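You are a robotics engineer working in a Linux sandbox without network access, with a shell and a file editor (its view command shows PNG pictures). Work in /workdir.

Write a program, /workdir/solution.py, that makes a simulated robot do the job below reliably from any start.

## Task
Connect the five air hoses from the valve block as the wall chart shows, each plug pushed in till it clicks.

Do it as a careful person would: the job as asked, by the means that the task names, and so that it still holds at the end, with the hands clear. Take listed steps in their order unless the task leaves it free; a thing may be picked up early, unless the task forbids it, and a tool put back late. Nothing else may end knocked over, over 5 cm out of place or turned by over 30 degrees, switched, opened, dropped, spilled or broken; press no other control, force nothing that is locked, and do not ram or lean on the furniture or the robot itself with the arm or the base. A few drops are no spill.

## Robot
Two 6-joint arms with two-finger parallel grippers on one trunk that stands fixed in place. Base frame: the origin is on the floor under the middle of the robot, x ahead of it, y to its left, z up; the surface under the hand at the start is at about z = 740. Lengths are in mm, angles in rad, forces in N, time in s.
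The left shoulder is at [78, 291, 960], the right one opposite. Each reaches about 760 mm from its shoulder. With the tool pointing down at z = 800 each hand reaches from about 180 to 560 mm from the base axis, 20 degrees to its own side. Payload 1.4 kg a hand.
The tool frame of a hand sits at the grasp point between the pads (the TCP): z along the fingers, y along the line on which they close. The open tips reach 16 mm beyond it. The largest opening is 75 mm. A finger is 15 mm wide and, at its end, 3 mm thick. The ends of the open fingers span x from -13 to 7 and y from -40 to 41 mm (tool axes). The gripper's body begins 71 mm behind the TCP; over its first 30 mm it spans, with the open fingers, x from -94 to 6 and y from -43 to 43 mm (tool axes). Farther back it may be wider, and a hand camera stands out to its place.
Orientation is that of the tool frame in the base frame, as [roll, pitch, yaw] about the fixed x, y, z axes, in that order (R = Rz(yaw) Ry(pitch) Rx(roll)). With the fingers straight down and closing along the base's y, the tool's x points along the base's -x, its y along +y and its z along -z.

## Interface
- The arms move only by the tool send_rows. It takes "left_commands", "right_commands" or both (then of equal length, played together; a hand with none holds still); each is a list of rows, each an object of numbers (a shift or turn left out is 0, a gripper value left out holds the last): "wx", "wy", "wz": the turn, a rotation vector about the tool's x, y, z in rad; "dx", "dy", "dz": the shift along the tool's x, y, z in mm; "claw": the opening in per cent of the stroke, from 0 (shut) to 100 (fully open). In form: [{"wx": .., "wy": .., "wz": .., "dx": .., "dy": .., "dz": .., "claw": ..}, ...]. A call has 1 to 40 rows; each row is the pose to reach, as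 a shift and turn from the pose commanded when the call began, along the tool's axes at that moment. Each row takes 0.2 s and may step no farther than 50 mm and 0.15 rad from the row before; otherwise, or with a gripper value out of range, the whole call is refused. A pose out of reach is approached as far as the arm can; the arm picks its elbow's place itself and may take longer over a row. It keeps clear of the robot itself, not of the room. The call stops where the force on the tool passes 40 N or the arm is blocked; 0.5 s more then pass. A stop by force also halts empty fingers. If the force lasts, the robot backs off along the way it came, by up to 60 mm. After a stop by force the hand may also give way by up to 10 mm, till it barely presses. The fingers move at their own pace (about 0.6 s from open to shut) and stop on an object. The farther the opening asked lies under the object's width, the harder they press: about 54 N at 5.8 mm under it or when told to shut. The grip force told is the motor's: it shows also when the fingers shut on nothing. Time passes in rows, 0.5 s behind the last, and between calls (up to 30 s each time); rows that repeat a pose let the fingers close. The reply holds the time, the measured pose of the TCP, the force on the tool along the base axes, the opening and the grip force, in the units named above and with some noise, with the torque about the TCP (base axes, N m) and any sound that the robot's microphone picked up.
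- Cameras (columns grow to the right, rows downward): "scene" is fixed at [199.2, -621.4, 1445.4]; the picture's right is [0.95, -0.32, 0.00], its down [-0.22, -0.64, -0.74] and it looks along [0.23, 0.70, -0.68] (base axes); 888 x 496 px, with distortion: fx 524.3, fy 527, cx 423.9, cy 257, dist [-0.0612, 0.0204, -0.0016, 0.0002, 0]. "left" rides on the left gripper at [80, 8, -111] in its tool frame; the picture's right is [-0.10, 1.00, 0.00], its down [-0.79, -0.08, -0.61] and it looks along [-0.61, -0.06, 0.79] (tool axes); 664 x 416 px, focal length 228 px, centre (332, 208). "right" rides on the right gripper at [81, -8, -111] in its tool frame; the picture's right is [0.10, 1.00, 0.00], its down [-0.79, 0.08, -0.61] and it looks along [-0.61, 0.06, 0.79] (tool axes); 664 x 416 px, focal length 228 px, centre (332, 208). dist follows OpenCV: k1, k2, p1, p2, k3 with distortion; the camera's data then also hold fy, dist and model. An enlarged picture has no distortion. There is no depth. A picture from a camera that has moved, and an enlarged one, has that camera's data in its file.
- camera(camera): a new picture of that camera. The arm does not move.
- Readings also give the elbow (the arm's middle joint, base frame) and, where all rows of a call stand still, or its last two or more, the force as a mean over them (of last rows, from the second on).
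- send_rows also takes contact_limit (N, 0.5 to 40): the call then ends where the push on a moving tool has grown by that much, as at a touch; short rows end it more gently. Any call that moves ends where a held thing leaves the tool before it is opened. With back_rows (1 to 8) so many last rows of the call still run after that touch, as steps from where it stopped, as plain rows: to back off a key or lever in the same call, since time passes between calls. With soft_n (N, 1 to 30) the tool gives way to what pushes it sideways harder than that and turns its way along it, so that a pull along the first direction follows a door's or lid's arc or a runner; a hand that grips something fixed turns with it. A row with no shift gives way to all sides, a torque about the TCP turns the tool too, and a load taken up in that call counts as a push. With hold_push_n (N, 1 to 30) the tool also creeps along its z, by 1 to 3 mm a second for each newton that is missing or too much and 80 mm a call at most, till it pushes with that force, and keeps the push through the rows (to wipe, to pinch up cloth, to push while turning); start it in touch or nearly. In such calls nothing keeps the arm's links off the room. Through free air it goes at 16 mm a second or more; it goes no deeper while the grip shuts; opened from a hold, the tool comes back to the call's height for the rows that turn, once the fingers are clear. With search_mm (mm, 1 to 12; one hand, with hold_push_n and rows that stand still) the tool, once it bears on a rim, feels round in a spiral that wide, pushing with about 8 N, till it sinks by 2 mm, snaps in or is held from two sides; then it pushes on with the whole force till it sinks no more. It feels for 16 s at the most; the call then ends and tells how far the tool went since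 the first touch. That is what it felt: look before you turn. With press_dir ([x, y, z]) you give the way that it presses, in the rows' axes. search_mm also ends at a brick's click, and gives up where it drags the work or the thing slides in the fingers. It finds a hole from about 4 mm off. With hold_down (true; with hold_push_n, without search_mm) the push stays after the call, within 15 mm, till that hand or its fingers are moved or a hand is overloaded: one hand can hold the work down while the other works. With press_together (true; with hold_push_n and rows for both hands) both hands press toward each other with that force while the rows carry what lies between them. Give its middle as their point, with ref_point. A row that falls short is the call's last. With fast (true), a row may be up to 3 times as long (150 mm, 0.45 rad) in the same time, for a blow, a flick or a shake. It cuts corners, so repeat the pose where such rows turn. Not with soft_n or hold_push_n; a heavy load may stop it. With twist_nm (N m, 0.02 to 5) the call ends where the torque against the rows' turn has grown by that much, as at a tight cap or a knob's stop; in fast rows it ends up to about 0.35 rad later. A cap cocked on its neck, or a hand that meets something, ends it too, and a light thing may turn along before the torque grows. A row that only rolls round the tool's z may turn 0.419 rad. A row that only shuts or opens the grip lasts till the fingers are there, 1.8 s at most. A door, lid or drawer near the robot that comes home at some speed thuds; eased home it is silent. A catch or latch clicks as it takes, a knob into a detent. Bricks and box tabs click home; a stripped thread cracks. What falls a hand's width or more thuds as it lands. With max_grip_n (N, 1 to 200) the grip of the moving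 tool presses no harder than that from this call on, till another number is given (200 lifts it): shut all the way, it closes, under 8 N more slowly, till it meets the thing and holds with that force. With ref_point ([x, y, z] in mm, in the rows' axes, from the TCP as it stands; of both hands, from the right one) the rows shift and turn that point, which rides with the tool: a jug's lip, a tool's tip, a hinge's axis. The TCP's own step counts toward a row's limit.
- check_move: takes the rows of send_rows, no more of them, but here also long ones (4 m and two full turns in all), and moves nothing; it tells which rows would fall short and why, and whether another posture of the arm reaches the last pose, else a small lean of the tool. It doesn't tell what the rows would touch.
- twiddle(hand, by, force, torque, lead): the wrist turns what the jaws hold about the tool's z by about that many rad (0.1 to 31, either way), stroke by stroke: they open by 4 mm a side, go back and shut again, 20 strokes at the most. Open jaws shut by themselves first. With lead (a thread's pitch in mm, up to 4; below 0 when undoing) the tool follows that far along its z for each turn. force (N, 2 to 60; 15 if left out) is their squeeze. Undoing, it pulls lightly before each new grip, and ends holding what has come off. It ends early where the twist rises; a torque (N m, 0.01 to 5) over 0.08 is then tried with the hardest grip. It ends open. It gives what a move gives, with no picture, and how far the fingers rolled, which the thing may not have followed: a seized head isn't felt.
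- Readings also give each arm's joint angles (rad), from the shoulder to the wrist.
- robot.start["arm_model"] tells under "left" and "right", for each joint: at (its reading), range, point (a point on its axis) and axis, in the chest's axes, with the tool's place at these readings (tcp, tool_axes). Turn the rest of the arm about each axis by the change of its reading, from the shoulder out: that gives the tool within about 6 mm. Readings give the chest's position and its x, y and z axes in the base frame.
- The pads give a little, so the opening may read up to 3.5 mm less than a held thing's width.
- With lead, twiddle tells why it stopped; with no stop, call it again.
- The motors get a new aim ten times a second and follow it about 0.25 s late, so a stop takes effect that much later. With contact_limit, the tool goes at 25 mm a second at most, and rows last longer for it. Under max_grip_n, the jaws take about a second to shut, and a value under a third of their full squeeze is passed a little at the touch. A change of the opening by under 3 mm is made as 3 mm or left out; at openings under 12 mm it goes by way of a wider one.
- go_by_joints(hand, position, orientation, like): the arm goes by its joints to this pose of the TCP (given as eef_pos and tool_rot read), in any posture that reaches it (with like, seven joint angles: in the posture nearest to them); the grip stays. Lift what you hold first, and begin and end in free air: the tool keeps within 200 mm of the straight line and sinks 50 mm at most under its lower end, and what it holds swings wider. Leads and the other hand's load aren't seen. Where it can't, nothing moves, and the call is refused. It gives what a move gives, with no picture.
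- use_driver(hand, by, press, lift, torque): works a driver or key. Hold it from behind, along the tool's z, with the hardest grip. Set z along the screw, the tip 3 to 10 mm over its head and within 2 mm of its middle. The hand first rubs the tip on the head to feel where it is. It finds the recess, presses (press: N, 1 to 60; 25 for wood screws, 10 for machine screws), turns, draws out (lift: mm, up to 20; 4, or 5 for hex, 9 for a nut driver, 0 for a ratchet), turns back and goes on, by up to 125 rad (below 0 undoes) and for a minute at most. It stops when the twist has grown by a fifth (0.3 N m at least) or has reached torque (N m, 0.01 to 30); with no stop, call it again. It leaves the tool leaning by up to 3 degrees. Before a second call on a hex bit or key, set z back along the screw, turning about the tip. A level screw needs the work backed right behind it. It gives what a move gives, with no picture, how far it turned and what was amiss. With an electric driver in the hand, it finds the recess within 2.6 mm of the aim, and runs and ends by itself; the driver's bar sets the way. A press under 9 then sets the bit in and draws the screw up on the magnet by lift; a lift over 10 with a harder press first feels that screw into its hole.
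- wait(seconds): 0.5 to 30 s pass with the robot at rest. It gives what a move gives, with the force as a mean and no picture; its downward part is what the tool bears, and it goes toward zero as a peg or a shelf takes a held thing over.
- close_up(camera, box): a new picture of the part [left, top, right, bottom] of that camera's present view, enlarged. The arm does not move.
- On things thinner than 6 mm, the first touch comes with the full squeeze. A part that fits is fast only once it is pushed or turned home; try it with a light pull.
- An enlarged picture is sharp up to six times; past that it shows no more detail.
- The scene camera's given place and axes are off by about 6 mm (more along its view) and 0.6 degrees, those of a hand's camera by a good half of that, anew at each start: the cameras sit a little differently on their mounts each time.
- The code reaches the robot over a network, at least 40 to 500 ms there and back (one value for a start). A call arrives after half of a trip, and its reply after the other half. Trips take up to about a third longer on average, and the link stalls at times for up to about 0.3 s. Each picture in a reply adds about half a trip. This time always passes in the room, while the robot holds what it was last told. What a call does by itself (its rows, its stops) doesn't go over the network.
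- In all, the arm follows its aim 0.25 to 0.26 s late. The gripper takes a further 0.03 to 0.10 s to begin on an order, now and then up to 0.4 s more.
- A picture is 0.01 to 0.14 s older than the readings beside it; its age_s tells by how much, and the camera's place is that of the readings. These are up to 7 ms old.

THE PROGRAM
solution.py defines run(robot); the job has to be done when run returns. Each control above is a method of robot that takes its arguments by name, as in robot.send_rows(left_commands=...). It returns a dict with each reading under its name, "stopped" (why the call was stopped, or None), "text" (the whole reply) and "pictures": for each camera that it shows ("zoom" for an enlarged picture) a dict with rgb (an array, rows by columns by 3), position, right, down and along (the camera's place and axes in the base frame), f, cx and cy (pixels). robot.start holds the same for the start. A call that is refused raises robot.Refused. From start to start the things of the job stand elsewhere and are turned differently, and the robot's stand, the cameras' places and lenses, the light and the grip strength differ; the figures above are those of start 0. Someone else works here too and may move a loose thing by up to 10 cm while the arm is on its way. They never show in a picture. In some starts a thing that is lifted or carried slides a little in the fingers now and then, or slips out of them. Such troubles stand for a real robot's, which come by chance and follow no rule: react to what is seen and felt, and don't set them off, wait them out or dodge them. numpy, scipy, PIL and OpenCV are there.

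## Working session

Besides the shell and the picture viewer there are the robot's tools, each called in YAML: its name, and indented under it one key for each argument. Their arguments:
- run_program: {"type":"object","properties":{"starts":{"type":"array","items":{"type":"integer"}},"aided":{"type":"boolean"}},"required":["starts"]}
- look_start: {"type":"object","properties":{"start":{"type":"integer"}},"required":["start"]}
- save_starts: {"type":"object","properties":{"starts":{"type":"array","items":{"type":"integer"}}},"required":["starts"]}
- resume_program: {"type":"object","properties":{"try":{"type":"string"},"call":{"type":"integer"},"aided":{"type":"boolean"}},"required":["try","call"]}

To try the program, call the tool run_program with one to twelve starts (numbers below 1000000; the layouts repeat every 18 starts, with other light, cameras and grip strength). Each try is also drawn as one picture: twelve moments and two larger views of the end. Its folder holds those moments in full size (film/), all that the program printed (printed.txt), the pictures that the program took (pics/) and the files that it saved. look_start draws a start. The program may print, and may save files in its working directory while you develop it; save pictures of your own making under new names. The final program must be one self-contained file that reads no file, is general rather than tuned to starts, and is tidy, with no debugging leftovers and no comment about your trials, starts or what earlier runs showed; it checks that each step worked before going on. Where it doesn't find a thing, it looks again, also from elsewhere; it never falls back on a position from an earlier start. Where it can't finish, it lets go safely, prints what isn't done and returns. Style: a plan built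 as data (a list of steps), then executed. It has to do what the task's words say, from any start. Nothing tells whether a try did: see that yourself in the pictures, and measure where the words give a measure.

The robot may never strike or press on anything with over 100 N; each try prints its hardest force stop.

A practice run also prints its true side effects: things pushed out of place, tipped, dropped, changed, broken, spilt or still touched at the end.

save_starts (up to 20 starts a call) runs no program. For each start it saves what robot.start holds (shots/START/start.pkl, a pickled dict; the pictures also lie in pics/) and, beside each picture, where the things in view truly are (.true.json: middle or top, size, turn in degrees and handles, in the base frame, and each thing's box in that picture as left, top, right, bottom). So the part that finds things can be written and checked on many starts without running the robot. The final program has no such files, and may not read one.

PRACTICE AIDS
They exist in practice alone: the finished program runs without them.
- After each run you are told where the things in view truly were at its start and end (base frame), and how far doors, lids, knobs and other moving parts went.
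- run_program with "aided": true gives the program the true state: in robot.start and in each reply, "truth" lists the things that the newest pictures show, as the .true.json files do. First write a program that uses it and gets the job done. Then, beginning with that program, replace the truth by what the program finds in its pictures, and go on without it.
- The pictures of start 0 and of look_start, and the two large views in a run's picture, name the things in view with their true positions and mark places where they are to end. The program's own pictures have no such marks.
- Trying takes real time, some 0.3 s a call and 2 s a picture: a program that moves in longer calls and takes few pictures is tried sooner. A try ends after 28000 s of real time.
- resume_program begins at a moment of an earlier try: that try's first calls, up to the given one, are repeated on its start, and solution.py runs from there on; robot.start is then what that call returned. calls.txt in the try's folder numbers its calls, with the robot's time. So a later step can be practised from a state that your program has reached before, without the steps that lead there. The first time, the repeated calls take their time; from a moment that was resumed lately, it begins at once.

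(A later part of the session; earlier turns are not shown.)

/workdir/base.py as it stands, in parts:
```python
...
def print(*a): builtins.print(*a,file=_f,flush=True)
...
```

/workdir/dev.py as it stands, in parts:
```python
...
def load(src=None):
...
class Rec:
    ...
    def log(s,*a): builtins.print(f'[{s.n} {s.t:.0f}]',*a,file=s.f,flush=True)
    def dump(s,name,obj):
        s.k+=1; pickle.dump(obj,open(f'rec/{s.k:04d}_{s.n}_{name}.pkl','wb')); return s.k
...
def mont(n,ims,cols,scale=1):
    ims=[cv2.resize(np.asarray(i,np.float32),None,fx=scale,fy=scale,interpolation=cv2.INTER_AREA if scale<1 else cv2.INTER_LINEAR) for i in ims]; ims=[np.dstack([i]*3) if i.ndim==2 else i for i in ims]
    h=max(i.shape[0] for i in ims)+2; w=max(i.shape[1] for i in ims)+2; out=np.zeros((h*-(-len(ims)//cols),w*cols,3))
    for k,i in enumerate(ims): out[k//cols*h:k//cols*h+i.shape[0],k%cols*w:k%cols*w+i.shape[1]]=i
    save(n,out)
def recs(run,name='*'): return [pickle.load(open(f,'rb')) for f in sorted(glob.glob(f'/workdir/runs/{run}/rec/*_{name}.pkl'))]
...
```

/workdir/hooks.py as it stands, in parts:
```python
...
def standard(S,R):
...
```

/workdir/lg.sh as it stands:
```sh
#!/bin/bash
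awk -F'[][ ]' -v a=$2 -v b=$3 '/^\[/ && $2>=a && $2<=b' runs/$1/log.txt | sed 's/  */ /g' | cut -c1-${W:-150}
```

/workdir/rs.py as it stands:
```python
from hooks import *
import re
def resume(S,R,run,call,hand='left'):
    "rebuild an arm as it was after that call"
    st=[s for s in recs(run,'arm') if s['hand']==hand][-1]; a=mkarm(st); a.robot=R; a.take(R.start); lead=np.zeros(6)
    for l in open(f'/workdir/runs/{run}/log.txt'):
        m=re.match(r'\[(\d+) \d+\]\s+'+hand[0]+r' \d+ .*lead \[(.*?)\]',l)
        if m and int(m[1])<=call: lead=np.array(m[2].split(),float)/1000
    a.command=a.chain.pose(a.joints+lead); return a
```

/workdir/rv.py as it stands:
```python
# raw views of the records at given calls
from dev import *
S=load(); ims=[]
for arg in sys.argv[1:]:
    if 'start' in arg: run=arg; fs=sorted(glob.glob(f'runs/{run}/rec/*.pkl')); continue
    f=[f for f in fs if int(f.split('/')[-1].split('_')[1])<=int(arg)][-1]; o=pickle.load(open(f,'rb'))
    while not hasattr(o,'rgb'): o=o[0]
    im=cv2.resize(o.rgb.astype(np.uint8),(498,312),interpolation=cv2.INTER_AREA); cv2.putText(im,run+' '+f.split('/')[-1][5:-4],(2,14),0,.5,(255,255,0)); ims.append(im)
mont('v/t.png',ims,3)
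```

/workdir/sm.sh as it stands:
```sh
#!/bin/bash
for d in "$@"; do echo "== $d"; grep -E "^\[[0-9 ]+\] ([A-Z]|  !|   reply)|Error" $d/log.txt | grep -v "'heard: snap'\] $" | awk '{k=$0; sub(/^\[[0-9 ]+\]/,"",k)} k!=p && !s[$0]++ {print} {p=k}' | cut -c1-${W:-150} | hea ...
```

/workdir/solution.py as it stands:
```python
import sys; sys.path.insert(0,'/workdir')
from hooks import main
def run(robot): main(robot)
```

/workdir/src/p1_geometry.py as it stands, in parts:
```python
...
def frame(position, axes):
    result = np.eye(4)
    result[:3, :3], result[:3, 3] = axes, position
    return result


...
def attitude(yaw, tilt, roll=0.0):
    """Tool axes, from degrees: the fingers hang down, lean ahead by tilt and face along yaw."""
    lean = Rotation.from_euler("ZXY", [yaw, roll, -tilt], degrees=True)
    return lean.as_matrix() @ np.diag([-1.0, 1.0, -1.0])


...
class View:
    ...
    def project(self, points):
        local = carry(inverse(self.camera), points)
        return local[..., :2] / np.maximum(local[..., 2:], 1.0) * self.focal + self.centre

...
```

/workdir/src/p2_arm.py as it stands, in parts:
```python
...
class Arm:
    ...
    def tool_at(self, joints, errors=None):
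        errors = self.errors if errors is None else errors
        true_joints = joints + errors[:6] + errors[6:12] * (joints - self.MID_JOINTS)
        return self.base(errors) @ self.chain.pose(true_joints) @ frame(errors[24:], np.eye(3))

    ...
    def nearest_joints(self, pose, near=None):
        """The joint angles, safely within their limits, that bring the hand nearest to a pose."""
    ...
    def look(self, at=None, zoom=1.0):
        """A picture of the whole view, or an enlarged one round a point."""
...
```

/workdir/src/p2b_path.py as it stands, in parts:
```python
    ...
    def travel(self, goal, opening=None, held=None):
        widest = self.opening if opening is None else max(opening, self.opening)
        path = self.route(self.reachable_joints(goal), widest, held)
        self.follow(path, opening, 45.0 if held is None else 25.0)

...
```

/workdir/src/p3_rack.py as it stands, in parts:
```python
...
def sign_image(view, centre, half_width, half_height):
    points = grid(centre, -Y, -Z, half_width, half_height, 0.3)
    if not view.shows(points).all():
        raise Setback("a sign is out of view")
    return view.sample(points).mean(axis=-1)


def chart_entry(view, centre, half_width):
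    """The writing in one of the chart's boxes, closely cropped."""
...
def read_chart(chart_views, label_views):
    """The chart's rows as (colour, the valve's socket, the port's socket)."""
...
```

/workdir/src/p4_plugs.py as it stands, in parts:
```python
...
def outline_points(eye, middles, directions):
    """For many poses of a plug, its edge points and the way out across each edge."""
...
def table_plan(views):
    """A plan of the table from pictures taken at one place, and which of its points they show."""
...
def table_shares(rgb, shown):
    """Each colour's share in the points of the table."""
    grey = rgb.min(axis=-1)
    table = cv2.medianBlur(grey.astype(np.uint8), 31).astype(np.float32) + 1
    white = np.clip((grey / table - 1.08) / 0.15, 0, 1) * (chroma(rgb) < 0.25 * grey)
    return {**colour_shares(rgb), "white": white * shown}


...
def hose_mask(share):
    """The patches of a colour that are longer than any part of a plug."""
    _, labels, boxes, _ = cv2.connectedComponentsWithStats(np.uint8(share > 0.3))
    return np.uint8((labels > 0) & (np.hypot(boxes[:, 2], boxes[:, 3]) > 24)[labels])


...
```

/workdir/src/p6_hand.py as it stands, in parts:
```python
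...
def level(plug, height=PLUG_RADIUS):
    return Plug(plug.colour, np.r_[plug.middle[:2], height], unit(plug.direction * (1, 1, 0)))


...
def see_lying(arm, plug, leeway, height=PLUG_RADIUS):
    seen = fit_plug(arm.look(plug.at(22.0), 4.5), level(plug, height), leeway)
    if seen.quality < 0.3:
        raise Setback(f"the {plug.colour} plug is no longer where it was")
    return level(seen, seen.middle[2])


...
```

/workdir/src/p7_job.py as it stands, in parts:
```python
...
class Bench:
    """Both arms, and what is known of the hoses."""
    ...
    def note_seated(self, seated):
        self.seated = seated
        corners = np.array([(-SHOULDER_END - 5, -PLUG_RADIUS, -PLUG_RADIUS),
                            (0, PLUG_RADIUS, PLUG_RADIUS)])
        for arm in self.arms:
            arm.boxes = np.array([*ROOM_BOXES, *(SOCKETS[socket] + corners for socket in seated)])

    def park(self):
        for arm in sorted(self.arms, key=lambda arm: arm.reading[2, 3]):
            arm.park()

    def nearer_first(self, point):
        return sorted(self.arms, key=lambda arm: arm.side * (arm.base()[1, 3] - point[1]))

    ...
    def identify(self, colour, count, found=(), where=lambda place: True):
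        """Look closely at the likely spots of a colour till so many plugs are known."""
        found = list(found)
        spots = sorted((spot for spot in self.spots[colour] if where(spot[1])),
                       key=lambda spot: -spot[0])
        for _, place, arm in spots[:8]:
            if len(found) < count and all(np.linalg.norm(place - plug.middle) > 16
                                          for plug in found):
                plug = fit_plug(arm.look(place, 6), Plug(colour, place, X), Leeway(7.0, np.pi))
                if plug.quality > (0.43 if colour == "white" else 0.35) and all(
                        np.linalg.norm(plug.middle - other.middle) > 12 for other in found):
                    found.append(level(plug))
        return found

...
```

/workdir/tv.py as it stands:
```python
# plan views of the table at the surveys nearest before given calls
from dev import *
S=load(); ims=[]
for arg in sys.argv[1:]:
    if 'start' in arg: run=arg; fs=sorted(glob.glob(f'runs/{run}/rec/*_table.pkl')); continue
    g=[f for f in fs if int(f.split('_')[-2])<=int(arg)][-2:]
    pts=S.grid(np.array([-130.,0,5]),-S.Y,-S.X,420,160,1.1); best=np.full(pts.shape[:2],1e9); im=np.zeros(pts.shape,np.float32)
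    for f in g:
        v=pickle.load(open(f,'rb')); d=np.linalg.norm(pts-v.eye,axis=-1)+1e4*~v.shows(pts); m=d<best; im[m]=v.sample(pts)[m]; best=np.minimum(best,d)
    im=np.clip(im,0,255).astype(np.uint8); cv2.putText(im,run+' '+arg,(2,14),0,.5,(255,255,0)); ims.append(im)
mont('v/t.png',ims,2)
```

View /workdir/v/t.png

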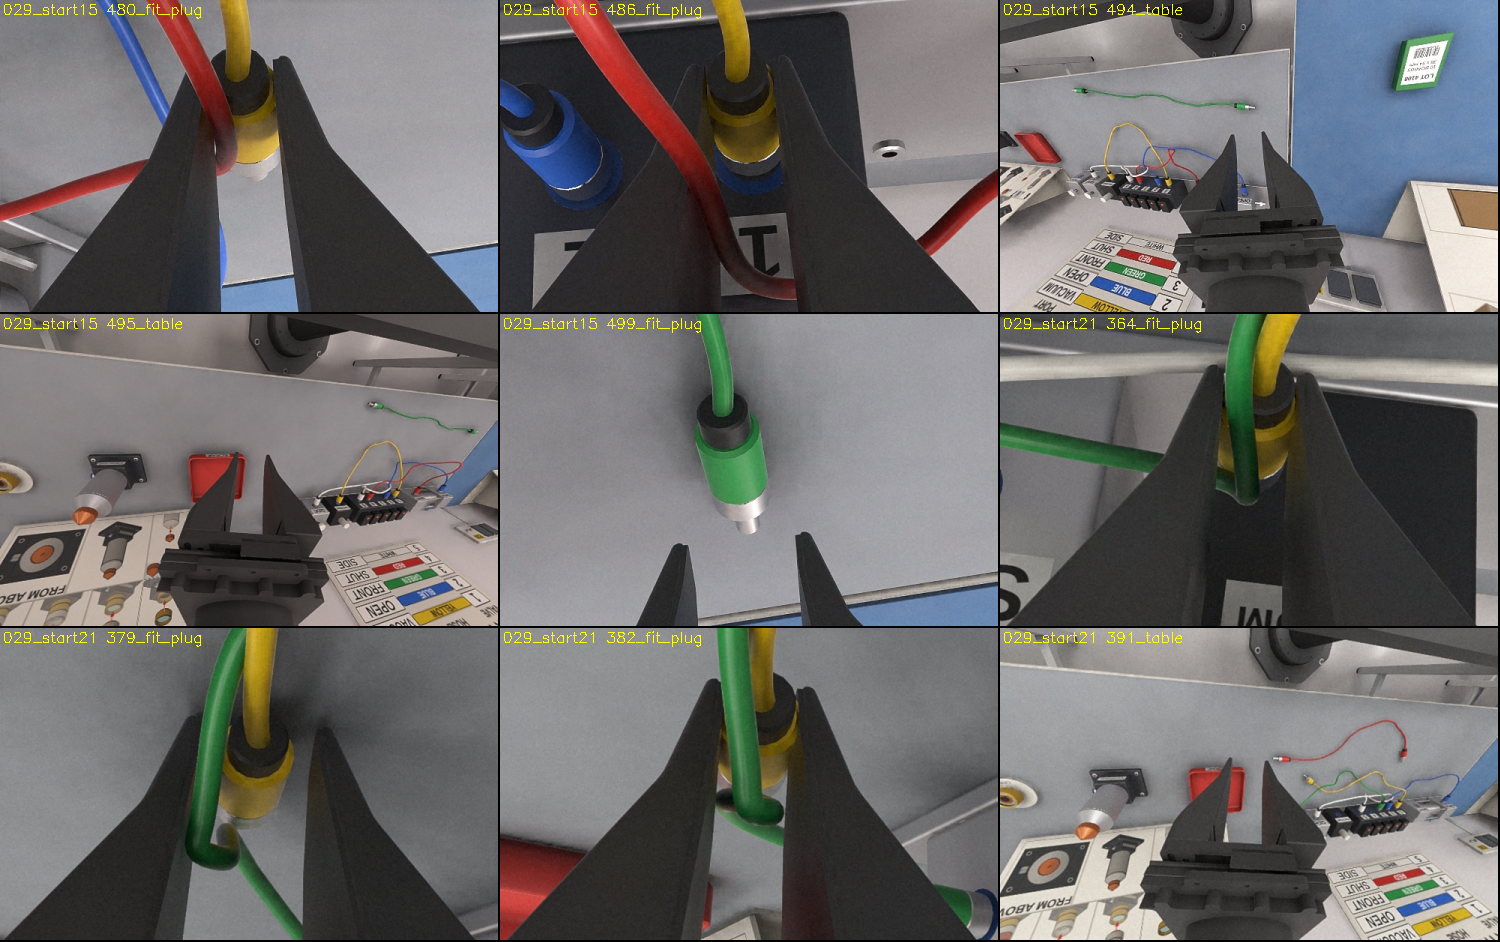

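```bash
cd /workdir && N=200 ./sm.sh runs/029_start8 | grep -E "TAKE|DONE|REST|TUG" | awk '{print}' | sed 's/  */ /g' | head -24; python tv.py 029_start8 100 140 180 215 250 290 326 457
```

```text
[106 107] TAKE left red [-212. -177. 7.] yaw -92 (30, 0, 0, False)
[135 174] DONE red 5
[139 178] TAKE left red [-181. 260. 7.] yaw 79 (30, 0, 0, False)
[161 221] DONE red 1
[172 224] TAKE right green [-249. 164. 7.] yaw 84 (30, 0, 0, False)
[199 281] DONE green 4
[203 285] TAKE right green [-276. -273. 7.] yaw -86 (30, -7, 10, False)
[222 325] DONE green 9
[234 328] TAKE left blue [ -92. -156. 7.] yaw -105 (30, 0, 10, False)
[260 390] DONE blue 3
[265 393] TAKE left blue [-38. 309. 7.] yaw 94 (30, -7, -20, False)
[285 433] DONE blue 0
[290 436] TAKE left white [-81. -9. 7.] yaw -146 (15, 0, 0, True)
[301 451] TAKE left white [-81. -9. 7.] yaw -146 (0, 0, 0, False)
[326 497] TAKE left white [-163. 140. 7.] yaw 171 (15, 7, 0, True)
[379 569] TAKE left white [-163. 140. 7.] yaw 171 (0, 7, 0, True)
[405 603] REST [-230. 121. 16.] yaw -60
[436 647] TAKE left white [-161. 136. 7.] yaw 162 (15, -7, 0, True)
[447 662] REST [-233. 125. 17.] yaw -60
[457 679] TAKE right white [-169. 125. 7.] yaw 146 (30, -13, 0, False)
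[468 697] TAKE right white [-171. 126. 7.] yaw 154 (30, -13, -20, False)
[503 777] REST [-225. 112. 17.] yaw 120
[512 794] TAKE right white [-232. 111. 7.] yaw 96 (15, -7, 0, False)
[524 816] REST [-230. 115. 17.] yaw 90
```

View /workdir/v/t.png

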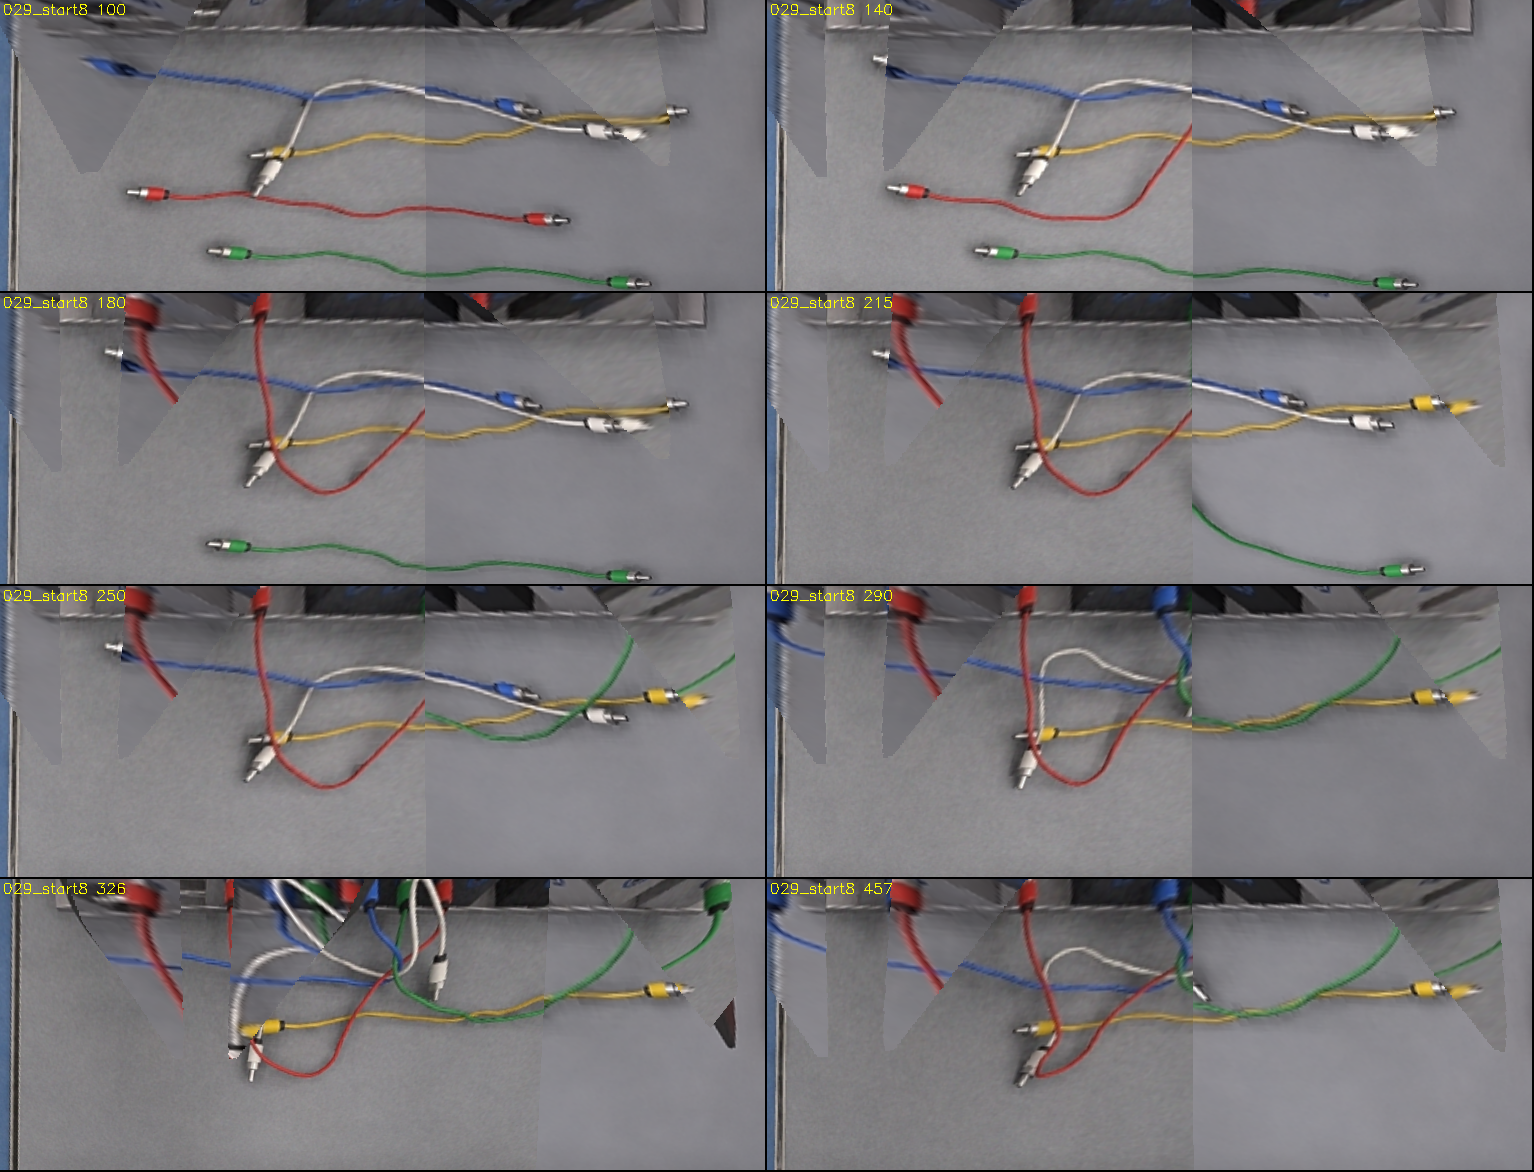

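```bash
cd /workdir && cat > fv.py <<'E'
# the fits that preceded a 'no longer where' setback
from dev import *
S=load(); ims=[]
for run in sys.argv[1:]:
    L=open(f'{run}/log.txt').read().splitlines(); last=None
    for l in L:
        m=re.match(r'\[(\d+) \d+\]\s+fit (\d+)',l)
        if m: last=m
        if '! take_up' in l and 'no longer' in l:
            (v,g,*_),k,r=pickle.load(open(glob.glob(f'{run}/rec/{int(last[2]):04d}_*')[0],'rb'))
            im=np.clip(v.rgb,0,255).astype(np.uint8)
            for p,c in((g,(0,255,255)),(r,(255,0,255))):
                for u in v.project(S.outline_points(v.eye,p.middle[None],p.direction[None])[0][0]): cv2.circle(im,(int(u[0]),int(u[1])),1,c,-1)
            h,w=im.shape[:2]; im=cv2.resize(im[:,(w-h)//2:(w+h)//2],(250,250),interpolation=cv2.INTER_AREA); cv2.putText(im,f"{run.split('start')[1]} #{last[2]} c{last[1]} q{r.quality:.2f}",(2,14),0,.45,(255,255,0)); ims.append(im)
print(len(ims)); mont('v/a.png',ims[:30],6)
E
python fv.py runs/029_start22 runs/029_start32 runs/029_start21 runs/029_start8
```

```text
28
```

View /workdir/v/a.png

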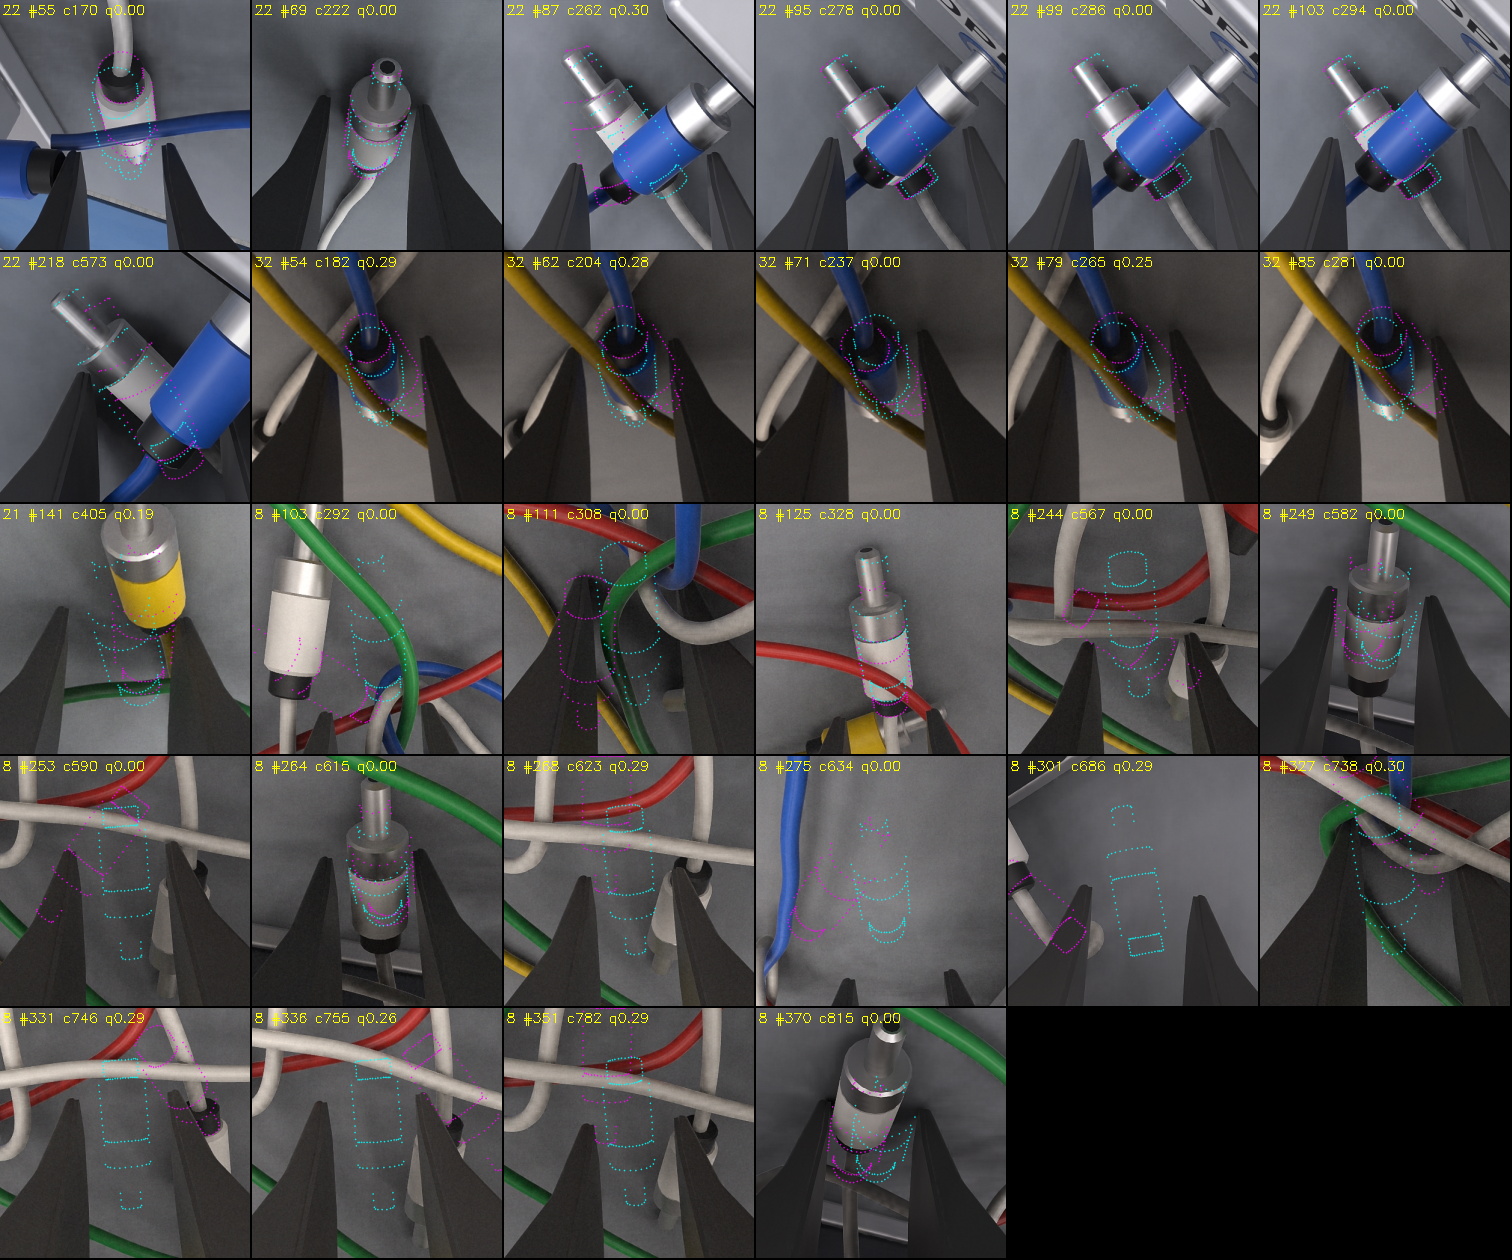

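```bash
cd /workdir && grep -ho "heard: [a-z ,]*" runs/02[1259]*/log.txt | sort | uniq -c; grep -H "heard: [^s]" runs/02[1259]*/log.txt | cut -c1-100; ./lg.sh 029_start22 152 208 | grep -vE "settle|table" | awk '/push|TAKE|!|heard|DONE/ || /lead/ && /[0-9]{3}\. /' | cut -c1-140 | head -40; ls runs/029_start21
```

```text
      1 heard: pop
    275 heard: snap
runs/029_start22/log.txt:[341 536]    reply send_rows ['heard: pop'] 
[153 190] reply send_rows ['heard: snap'] 
[153 190] push 21.5 depth 11.2 snap
[154 192] push -9.0 depth 11.4 None
[156 194] DONE blue 0
[161 198] TAKE left white [-36. 303. 7.] yaw 81 (30, -27, 0, False)
[169 222] l 2 [-49.02 300.06 31.59] lead [ -29. 84. 1. -104. -70. 6.] w 18.8 F [-18.1, -1.3, 24.3]
[170 222] ! take_up Setback the white plug is no longer where it was 
[170 222] ! connect Setback the white plug is no longer where it was 
[171 224] l 1 [-50.9 300.46 30.93] lead [ -31. 83. 3. -117. -71. 2.] w 23.2 F [-16.9, -1.2, 24.8]
[177 231] TAKE left white [-37. 306. 7.] yaw 81 (30, -27, -15, False)
[187 252] l 1 [-55.57 306.02 25.97] lead [ -20. 83. -22. -109. -55. 13.] w 36.5 F [-20.7, 1.9, 26.9]
[188 253] l 2 [-57.98 307.42 32.2 ] lead [ -14. 44. -7. -101. -38. 6.] w 36.8 F [-12.2, 0.4, 15.4]
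[194 260] l 4 [-49.08 302.93 28.4 ] lead [ -15. 89. -23. -101. -67. 19.] w 19.2 F [-23.0, 3.1, 27.1]
[196 262] l 1 [-55.27 306.24 25.17] lead [ -15. 89. -21. -138. -73. 15.] w 36.5 F [-23.4, 3.6, 28.1]
[197 263] l 2 [-57.51 306.28 30.96] lead [ -16. 51. -15. -100. -33. 23.] w 36.5 F [-12.6, 0.7, 15.3]
[202 269] l 9 [-48.61 303.75 26.26] lead [ -21. 95. -21. -104. -33. 16.] w 19.2 F [-21.4, 2.1, 28.7]
[203 270] l 4 [-48.39 303.55 26.04] lead [ -24. 91. -22. -128. -45. 23.] w 19.0 F [-24.6, 4.3, 28.3]
[206 274] ! see_held Setback the fingers do not hold the white plug, or not alone 
[206 274] ! take_up Setback the fingers do not hold the white plug, or not alone 
[206 274] ! connect Setback the fingers do not hold the white plug, or not alone 
calls.txt
film
film.png
log.txt
pics
printed.txt
rec
solution.py
src.py
```

```bash
cd /workdir && cat > t19.py <<'E'
from dev import *
from scipy.sparse.csgraph import minimum_spanning_tree
from scipy.spatial.distance import cdist
S=load(); T=S.TABLE
def data(run):
    fs=sorted(glob.glob(f'runs/{run}/rec/*.pkl')); k=[i for i,f in enumerate(fs) if 'tiles' in f][:2]
    plugs=[]
    for f in fs[:k[0]]:
        if 'fit_plug' in f:
            r=pickle.load(open(f,'rb'))[2]
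            if r.quality>(.43 if r.colour=='white' else .35): plugs.append(S.level(r))
    return [S.table_plan(pickle.load(open(fs[i],'rb'))) for i in k],plugs
if not os.path.exists('v/x.pkl'): pickle.dump({r:data(r) for r in [d[5:] for d in sorted(glob.glob('runs/029_*'))]},open('v/x.pkl','wb'))
def cell(p): return np.clip(np.round((p-T[0,0])[...,:2]/1.5).astype(int),0,np.array(T.shape[:2])-1)
ims=[]
for run,(plans,plugs) in pickle.load(open('v/x.pkl','rb')).items():
    out=[]; IM=[]
    for rgb,sh in plans:
        shares=S.table_shares(rgb,sh); masks={c:S.hose_mask(s) for c,s in shares.items()}; im=rgb.clip(0,255).astype(np.uint8).copy(); res=[]
        for lower in masks:
            pts=np.vstack([T[masks[lower]>0]]+[p.at(np.array([0,20.])) for p in plugs if p.colour==lower])
            tree=minimum_spanning_tree(cdist(pts,pts)).tocoo()
            for a,b,d in zip(tree.row,tree.col,tree.data):
                if 2.5<d<100:
                    line=cell(np.linspace(pts[a],pts[b],int(d)+2))
                    for upper in masks:
                        cov=(shares[upper]*masks[upper])[line[:,0],line[:,1]].sum()
                        if upper!=lower and cov>.5: res.append(f'{upper[0]}>{lower[0]}:{cov:.1f}/{d:.0f}'); cv2.circle(im,tuple(int(x) for x in line[len(line)//2][::-1]),9,{'red':(255,0,0),'green':(0,255,0),'blue':(0,0,255),'yellow':(255,255,0),'white':(255,255,255)}[upper])
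        out.append(res); IM.append(im)
    print(run[9:],len(plugs),*[' '.join(o)+' |' for o in out])
    m=(plans[0][1]&((T[...,1]>0)|~plans[1][1]))[...,None]; im=np.where(m,*IM)[::-1,::-1].copy(); cv2.putText(im,run[9:],(2,14),0,.5,(255,255,0)); ims.append(im)
mont('v/t.png',ims,2,1.35)
E
python t19.py
```

```text
12 10 r>y:9.4/9 r>w:5.8/9 | r>y:6.0/7 r>w:5.0/9 |
13 10 w>y:7.1/15 | w>y:8.0/13 r>g:5.6/9 b>w:4.9/92 |
15 9 b>r:6.7/12 b>w:6.0/8 | b>r:6.0/14 r>w:5.0/90 b>w:4.6/90 |
19 9 y>b:6.2/14 w>b:4.0/6 | y>b:7.0/11 w>b:4.0/8 |
21 9 b>r:4.4/6 b>y:4.0/8 b>g:7.0/9 b>w:4.8/9 | b>r:6.1/12 b>y:5.5/10 b>g:9.1/12 r>w:5.8/63 y>w:3.8/63 b>w:9.1/24 |
22 9 b>r:4.0/6 r>y:6.0/8 b>w:6.6/76 | b>r:4.0/10 r>y:5.0/8 b>w:5.9/9 |
27 8 w>r:5.0/8 g>r:3.6/8 w>y:5.0/9 w>g:5.0/9 r>w:3.8/15 b>w:6.5/10 | w>y:7.4/11 w>g:8.0/10 b>w:7.0/88 |
28 9 w>b:7.9/10 w>b:10.0/20 b>w:4.0/65 | w>b:5.0/12 b>w:4.9/67 |
32 10 w>r:6.0/12 b>y:7.4/35 w>y:1.0/35 w>g:10.2/17 w>b:5.0/9 b>w:4.0/10 | w>r:5.0/10 b>y:9.0/47 w>y:6.0/47 w>g:3.0/11 b>w:7.3/13 |
8 9 w>y:3.0/20 w>b:12.0/24 b>w:6.1/8 | w>y:4.0/6 w>b:12.0/23 b>w:5.0/75 |
```

View /workdir/v/t.png

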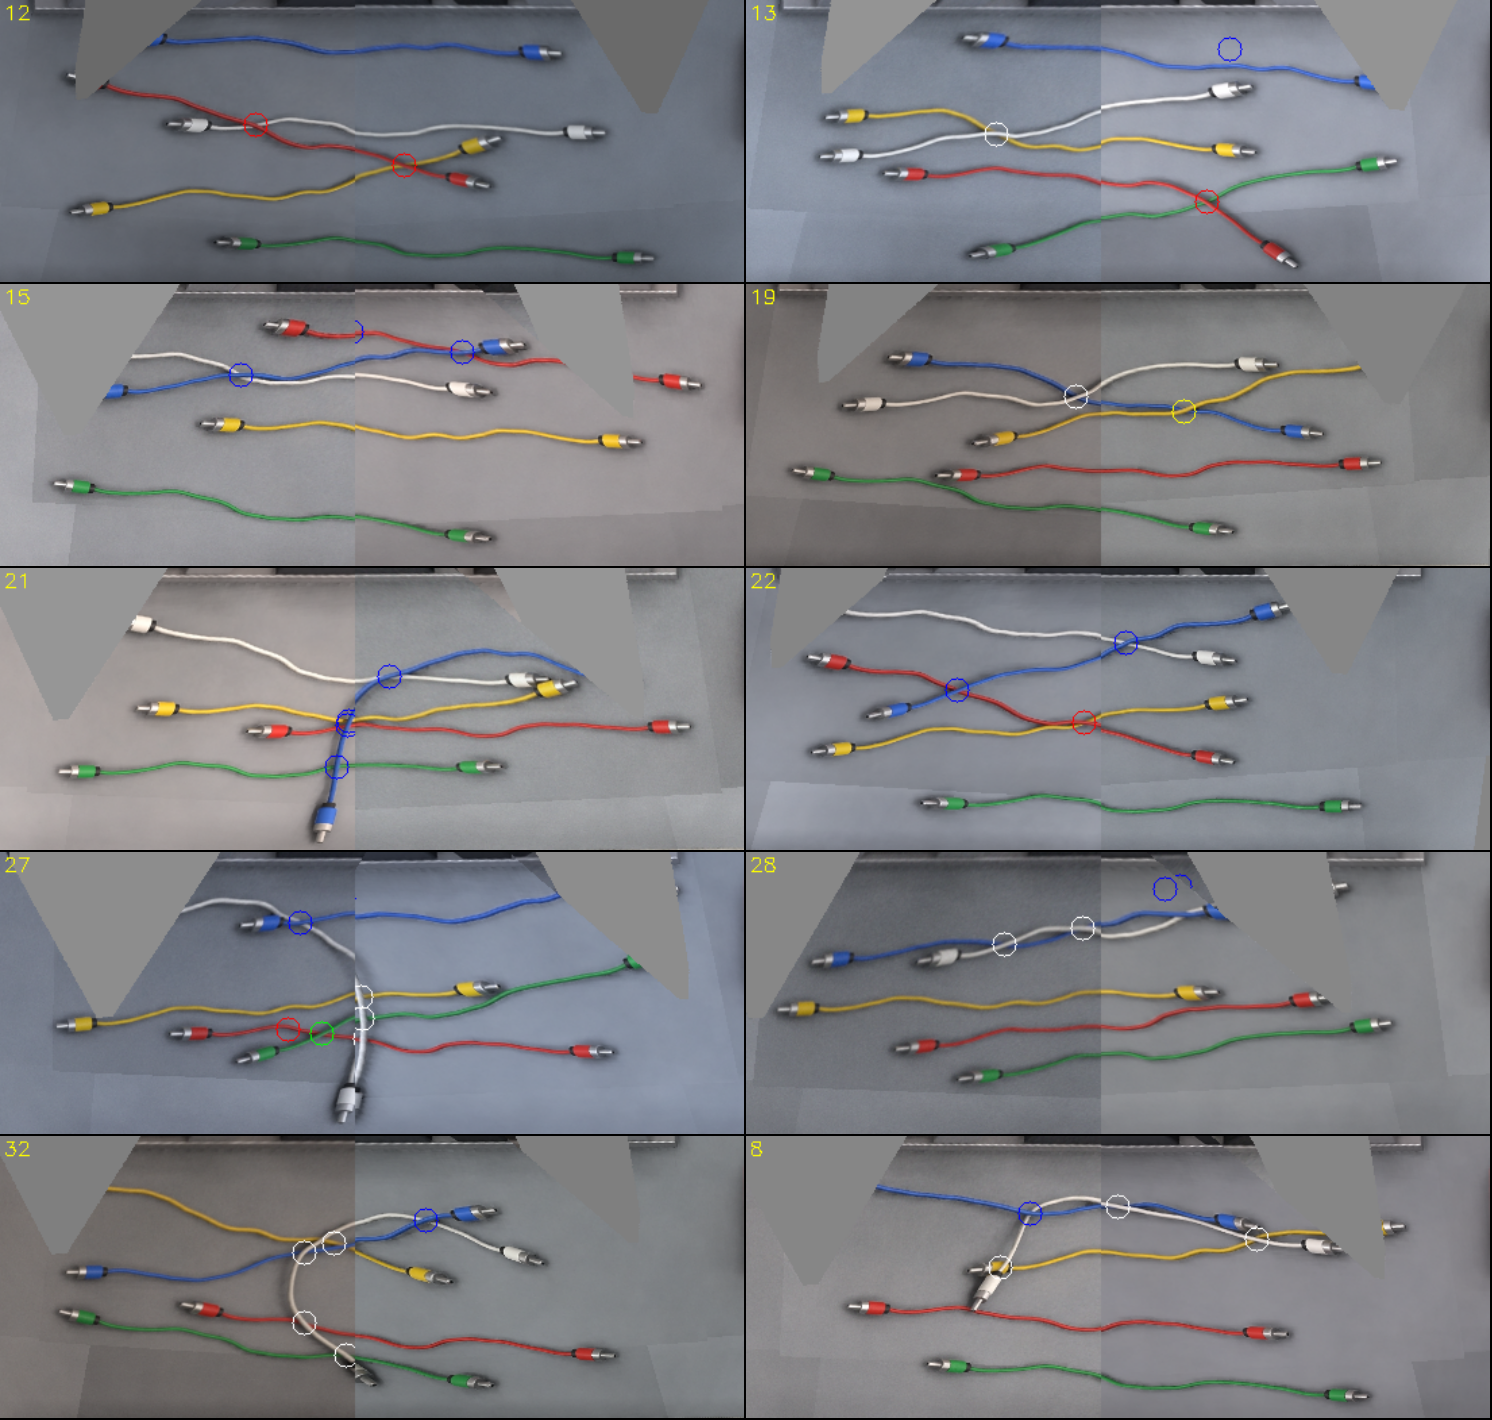

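```bash
cd /workdir && ./lg.sh 029_start15 507 516 | grep -E "hole|push|miss"| cut -c1-120; ./lg.sh 029_start21 214 226 | grep -E "hole|push|miss" | cut -c1-120; python rv.py 029_start15 511 513 515 029_start21 217 219 221; cat > t20.py <<'E'
from dev import *
S=load(); ims=[]
S.pair_up0=S.pair_up
def pu(s,l):
    s=np.array(s); r,c=S.linear_sum_assignment(s,maximize=True); o=s.copy(); o[r,c]=-1; print('   ',c,s[r,c].min().round(2),(s[r,c]-o.max(1)).min().round(2),end=''); return c
S.pair_up=pu
for d in sorted(glob.glob('runs/02[59]_*')):
    for (a,k,r) in recs(d[5:],'read_chart'):
        print(d[5:],end=''); S.read_chart(*a); print()
        if 'start28' in d:
            for view,y,w,so in((a[0][0],S.CHART_VALVE_Y,20,S.VALVES),(a[0][2],S.CHART_PORT_Y,60,S.PORTS)):
                ims+=[cv2.resize(S.chart_entry(view,row+y*S.Y,w),None,fx=.45,fy=.45) for row in S.CHART_ROWS]+[S.sign_image(a[1][i],S.SOCKETS[i]+S.LABEL_RISE*S.Z,26,10) for i in so]
mont('v/a.png',ims,10,.85)
E
python t20.py
```

```text
[509 810] hole [ 0. -5.95 -0.22] tip [-20.22 42.92 -5.24]
[509 810] miss [ 0. 50.16 -14.36] []
[511 814] hole [ 0. -3.95 0.16] tip [-17.19 42.93 -7.5 ]
[511 814] miss [ 0. 47.8 -16.41] []
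[513 818] hole None tip [-16.41 35.4 4.45]
[513 818] miss None []
[514 822] push 12.5 depth -7.0 None
[516 827] push 21.5 depth -3.3 None
[214 310] hole [ 0. -2.01 0.2 ] tip [-11.27 9.96 5.48]
[214 310] miss [ 0. 12.63 1.07] []
[216 314] hole [ 0. -1.98 1.33] tip [-1.4 7.85 -0.83]
[216 314] miss [ 0. 9.91 -2.72] []
[218 317] hole [ 0. -2.12 1.77] tip [-1.58 0.54 1.47]
[218 317] miss [ 0. 2.76 -0.94] []
[220 321] hole [ 0. -2.2 1.38] tip [-0.16 -2.31 2.62]
[220 321] miss [ 0. -0.09 1.18] []
[221 325] push 13.0 depth 4.9 None
[223 330] push 21.5 depth 5.9 None
[224 332] push 23.0 depth 5.0 None
[225 335] push 26.0 depth 10.3 snap
[226 337] push -9.0 depth 10.0 None
025_start0    [1 3 2 0 4] 1.0 1.0    [0 1 2 3 4] 0.98 0.16    [2 0 4 1 3] 0.95 0.42
025_start11    [1 3 2 0 4] 1.0 1.0    [0 1 2 3 4] 0.97 0.2    [2 0 4 1 3] 0.93 0.43
025_start14    [1 3 2 0 4] 1.0 1.0    [0 1 2 3 4] 0.97 0.22    [2 0 4 1 3] 0.96 0.42
025_start16    [1 3 2 0 4] 1.0 1.0    [0 1 2 3 4] 0.98 0.2    [2 0 4 1 3] 0.95 0.41
025_start17    [1 3 2 0 4] 1.0 1.0    [0 1 2 3 4] 0.97 0.21    [2 0 4 1 3] 0.96 0.4
025_start7    [1 3 2 0 4] 1.0 1.0    [0 1 2 3 4] 0.97 0.22    [2 0 4 1 3] 0.95 0.41
025_start8    [1 3 2 0 4] 1.0 1.0    [0 1 2 3 4] 0.96 0.21    [2 0 4 1 3] 0.95 0.41
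025_start9    [1 3 2 0 4] 1.0 1.0    [0 1 2 3 4] 0.97 0.2    [2 0 4 1 3] 0.95 0.4
029_start12    [1 3 2 0 4] 1.0 1.0    [0 1 2 3 4] 0.97 0.16    [2 0 4 1 3] 0.97 0.4
029_start13    [1 3 2 0 4] 1.0 1.0    [0 1 2 3 4] 0.97 0.2    [2 0 4 1 3] 0.95 0.39
029_start15    [1 3 2 0 4] 1.0 1.0    [0 1 2 3 4] 0.96 0.21    [2 0 4 1 3] 0.95 0.42
029_start19    [1 3 2 0 4] 1.0 1.0    [0 1 2 3 4] 0.97 0.22    [2 0 4 1 3] 0.96 0.42
029_start21    [1 3 2 0 4] 1.0 1.0    [0 1 2 3 4] 0.97 0.2    [2 0 4 1 3] 0.96 0.4
029_start22    [1 3 2 0 4] 1.0 1.0    [0 1 2 3 4] 0.96 0.23    [2 0 4 1 3] 0.95 0.39
029_start27    [1 3 2 0 4] 1.0 1.0    [0 1 2 3 4] 0.97 0.17    [2 0 4 1 3] 0.96 0.39
029_start28    [1 3 2 0 4] 1.0 1.0    [0 1 2 3 4] 0.98 0.15    [2 0 4 1 3] 0.38 0.01
029_start28    [1 3 2 0 4] 1.0 1.0    [0 1 2 3 4] 0.97 0.15    [2 0 4 1 3] 0.33 -0.04
029_start28    [1 3 2 0 4] 1.0 1.0    [0 1 2 3 4] 0.98 0.15    [2 0 4 1 3] 0.97 0.4
029_start32    [1 3 2 0 4] 1.0 1.0    [0 1 2 3 4] 0.98 0.17    [2 0 4 1 3] 0.96 0.42
029_start8    [1 3 2 0 4] 1.0 1.0    [0 1 2 3 4] 0.97 0.22    [2 0 4 1 3] 0.95 0.39
```

View /workdir/v/t.png

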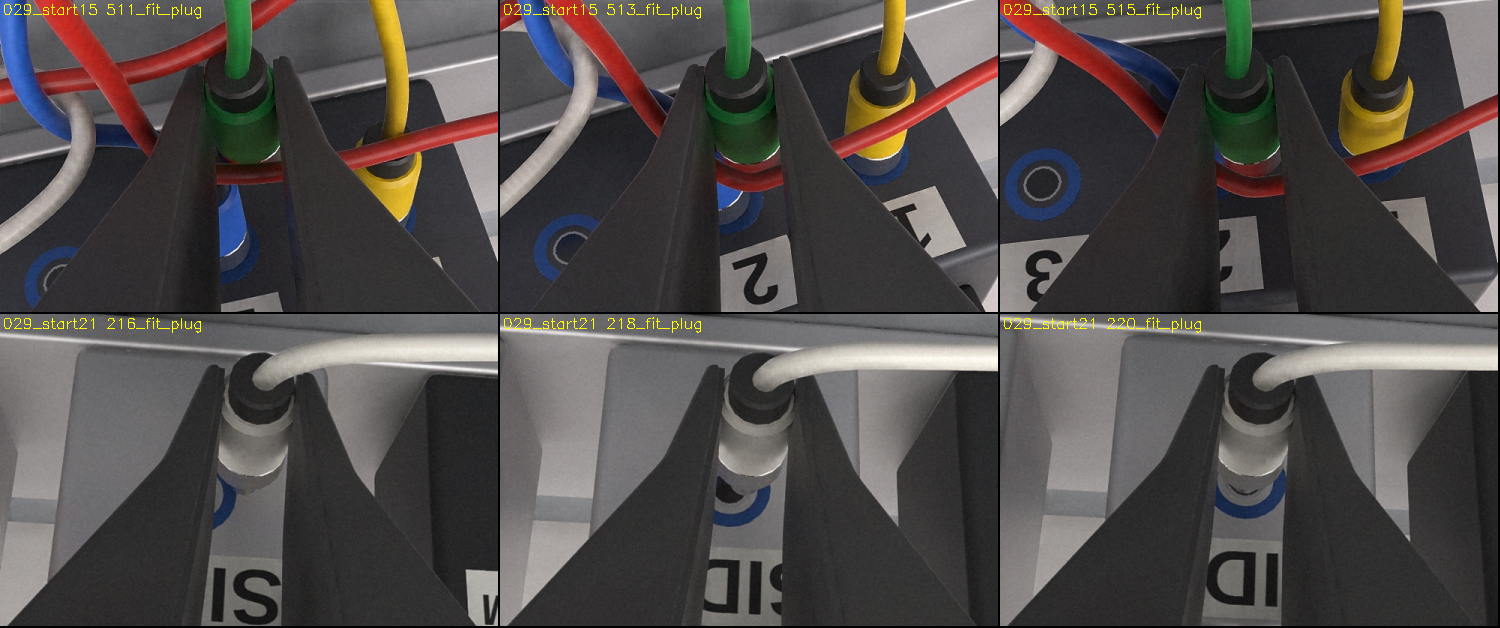

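View /workdir/v/a.png

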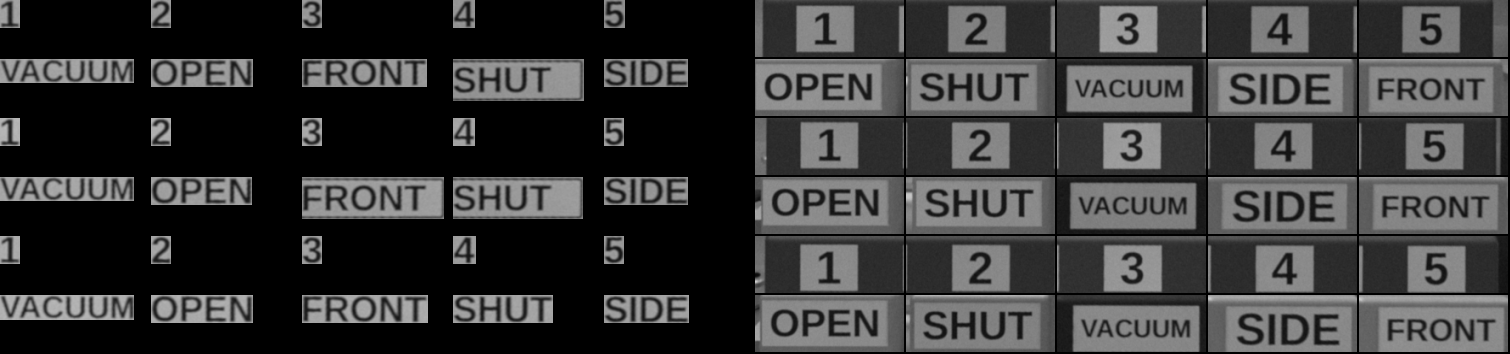

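```bash
cd /workdir && cat > res2.py <<'E'
import sys; sys.path.insert(0,'/workdir')
from rs import *
def run(robot):
    S=load(); R=Rec(robot); standard(S,R)
    b=S.Bench.__new__(S.Bench); b.arms=[resume(S,R,'029_start21',527,h) for h in('left','right')]; b.carrying=None; b.tugged=[]
    b.note_seated(dict(enumerate('blue red yellow blue green red white yellow white green'.split())))
    last=None
    for k,c in b.seated.items():
        a=b.nearer_first(S.SOCKETS[k])[0]
        if last not in(None,a): last.park()
        last=a
        for dx,dz,t in((-75,90,20),(-35,100,5)):
            a.travel(a.tool_at(a.nearest_joints(S.frame(S.SOCKETS[k]+(dx,0,dz),S.attitude(0,t)))),S.STROKE)
            R.dump('seat',(k,c,t,a.look(S.SOCKETS[k]-12*S.X,6)))
    b.park(); r=R.camera(camera='scene'); R.log([ (t['name'],t['centre']) for t in r['truth'] if 'plug' in t['name']])
E
cp res2.py solution.py
```

```text
(no output)
```

resume_program:
  try: "029_start21"
  call: 527
  aided: true

```text
start 21: the program ran to its end; ended at 911 s after 43 calls; force stops 1, the hardest at 46 N; side effects: none; picture: runs/030_start21/film.png
truly, at the start (base frame, mm): yellow air hose middle [398.0, 48.0, 743.0]; yellow hose plug middle [398.0, 274.0, 747.0], turned 180.0 degrees; yellow hose plug middle [420.0, -176.0, 747.0], turned 13.0 degrees; blue air hose middle [417.0, -39.0, 745.0]; blue hose plug middle [271.0, 89.0, 747.0], turned -107.0 degrees; blue hose plug middle [428.0, -244.0, 747.0], turned -13.0 degrees; green air hose middle [332.0, 135.0, 743.0]; green hose plug middle [327.0, 360.0, 747.0], turned -179.0 degrees; green hose plug middle [332.0, -91.0, 747.0], turned 0.0 degrees; red air hose middle [376.0, -75.0, 743.0]; red hose plug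 middle [373.0, 151.0, 747.0], turned -180.0 degrees; red hose plug middle [374.0, -301.0, 747.0], turned 0.0 degrees; white air hose middle [450.0, 78.0, 743.0]; white hose plug middle [494.0, 299.0, 747.0], turned 169.0 degrees; white hose plug middle [428.0, -145.0, 747.0], turned 1.0 degrees; copper nozzle middle [425.0, -640.0, 875.0], turned -90.0 degrees
truly, at the end (base frame, mm): yellow air hose middle [443.0, 14.0, 757.0]; yellow hose plug middle [535.0, 122.0, 782.0], turned -88.0 degrees; yellow hose plug middle [535.0, -100.0, 782.0], turned -89.0 degrees; blue air hose middle [472.0, 231.0, 762.0]; blue hose plug middle [535.0, 350.0, 782.0], turned 87.0 degrees; blue hose plug middle [535.0, 85.0, 782.0], turned 92.0 degrees; green air hose middle [456.0, -103.0, 776.0]; green hose plug middle [533.0, 50.0, 782.0], turned 89.0 degrees; green hose plug middle [534.0, -256.0, 782.0], turned -91.0 degrees; red air hose middle [425.0, 116.0, 761.0]; red hose plug middle [535.0, 220.0, 782.0], turned 89.0 degrees; red hose plug middle [535.0, 14.0, 782.0], turned 86.0 degrees; white air hose middle [497.0, -27.0, 775.0]; white hose plug middle [535.0, -22.0, 782.0], turned 95.0 degrees; white hose plug middle [535.0, -177.0, 782.0], turned -93.0 degrees; copper nozzle middle [425.0, -640.0, 875.0], turned -90.0 degrees
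```

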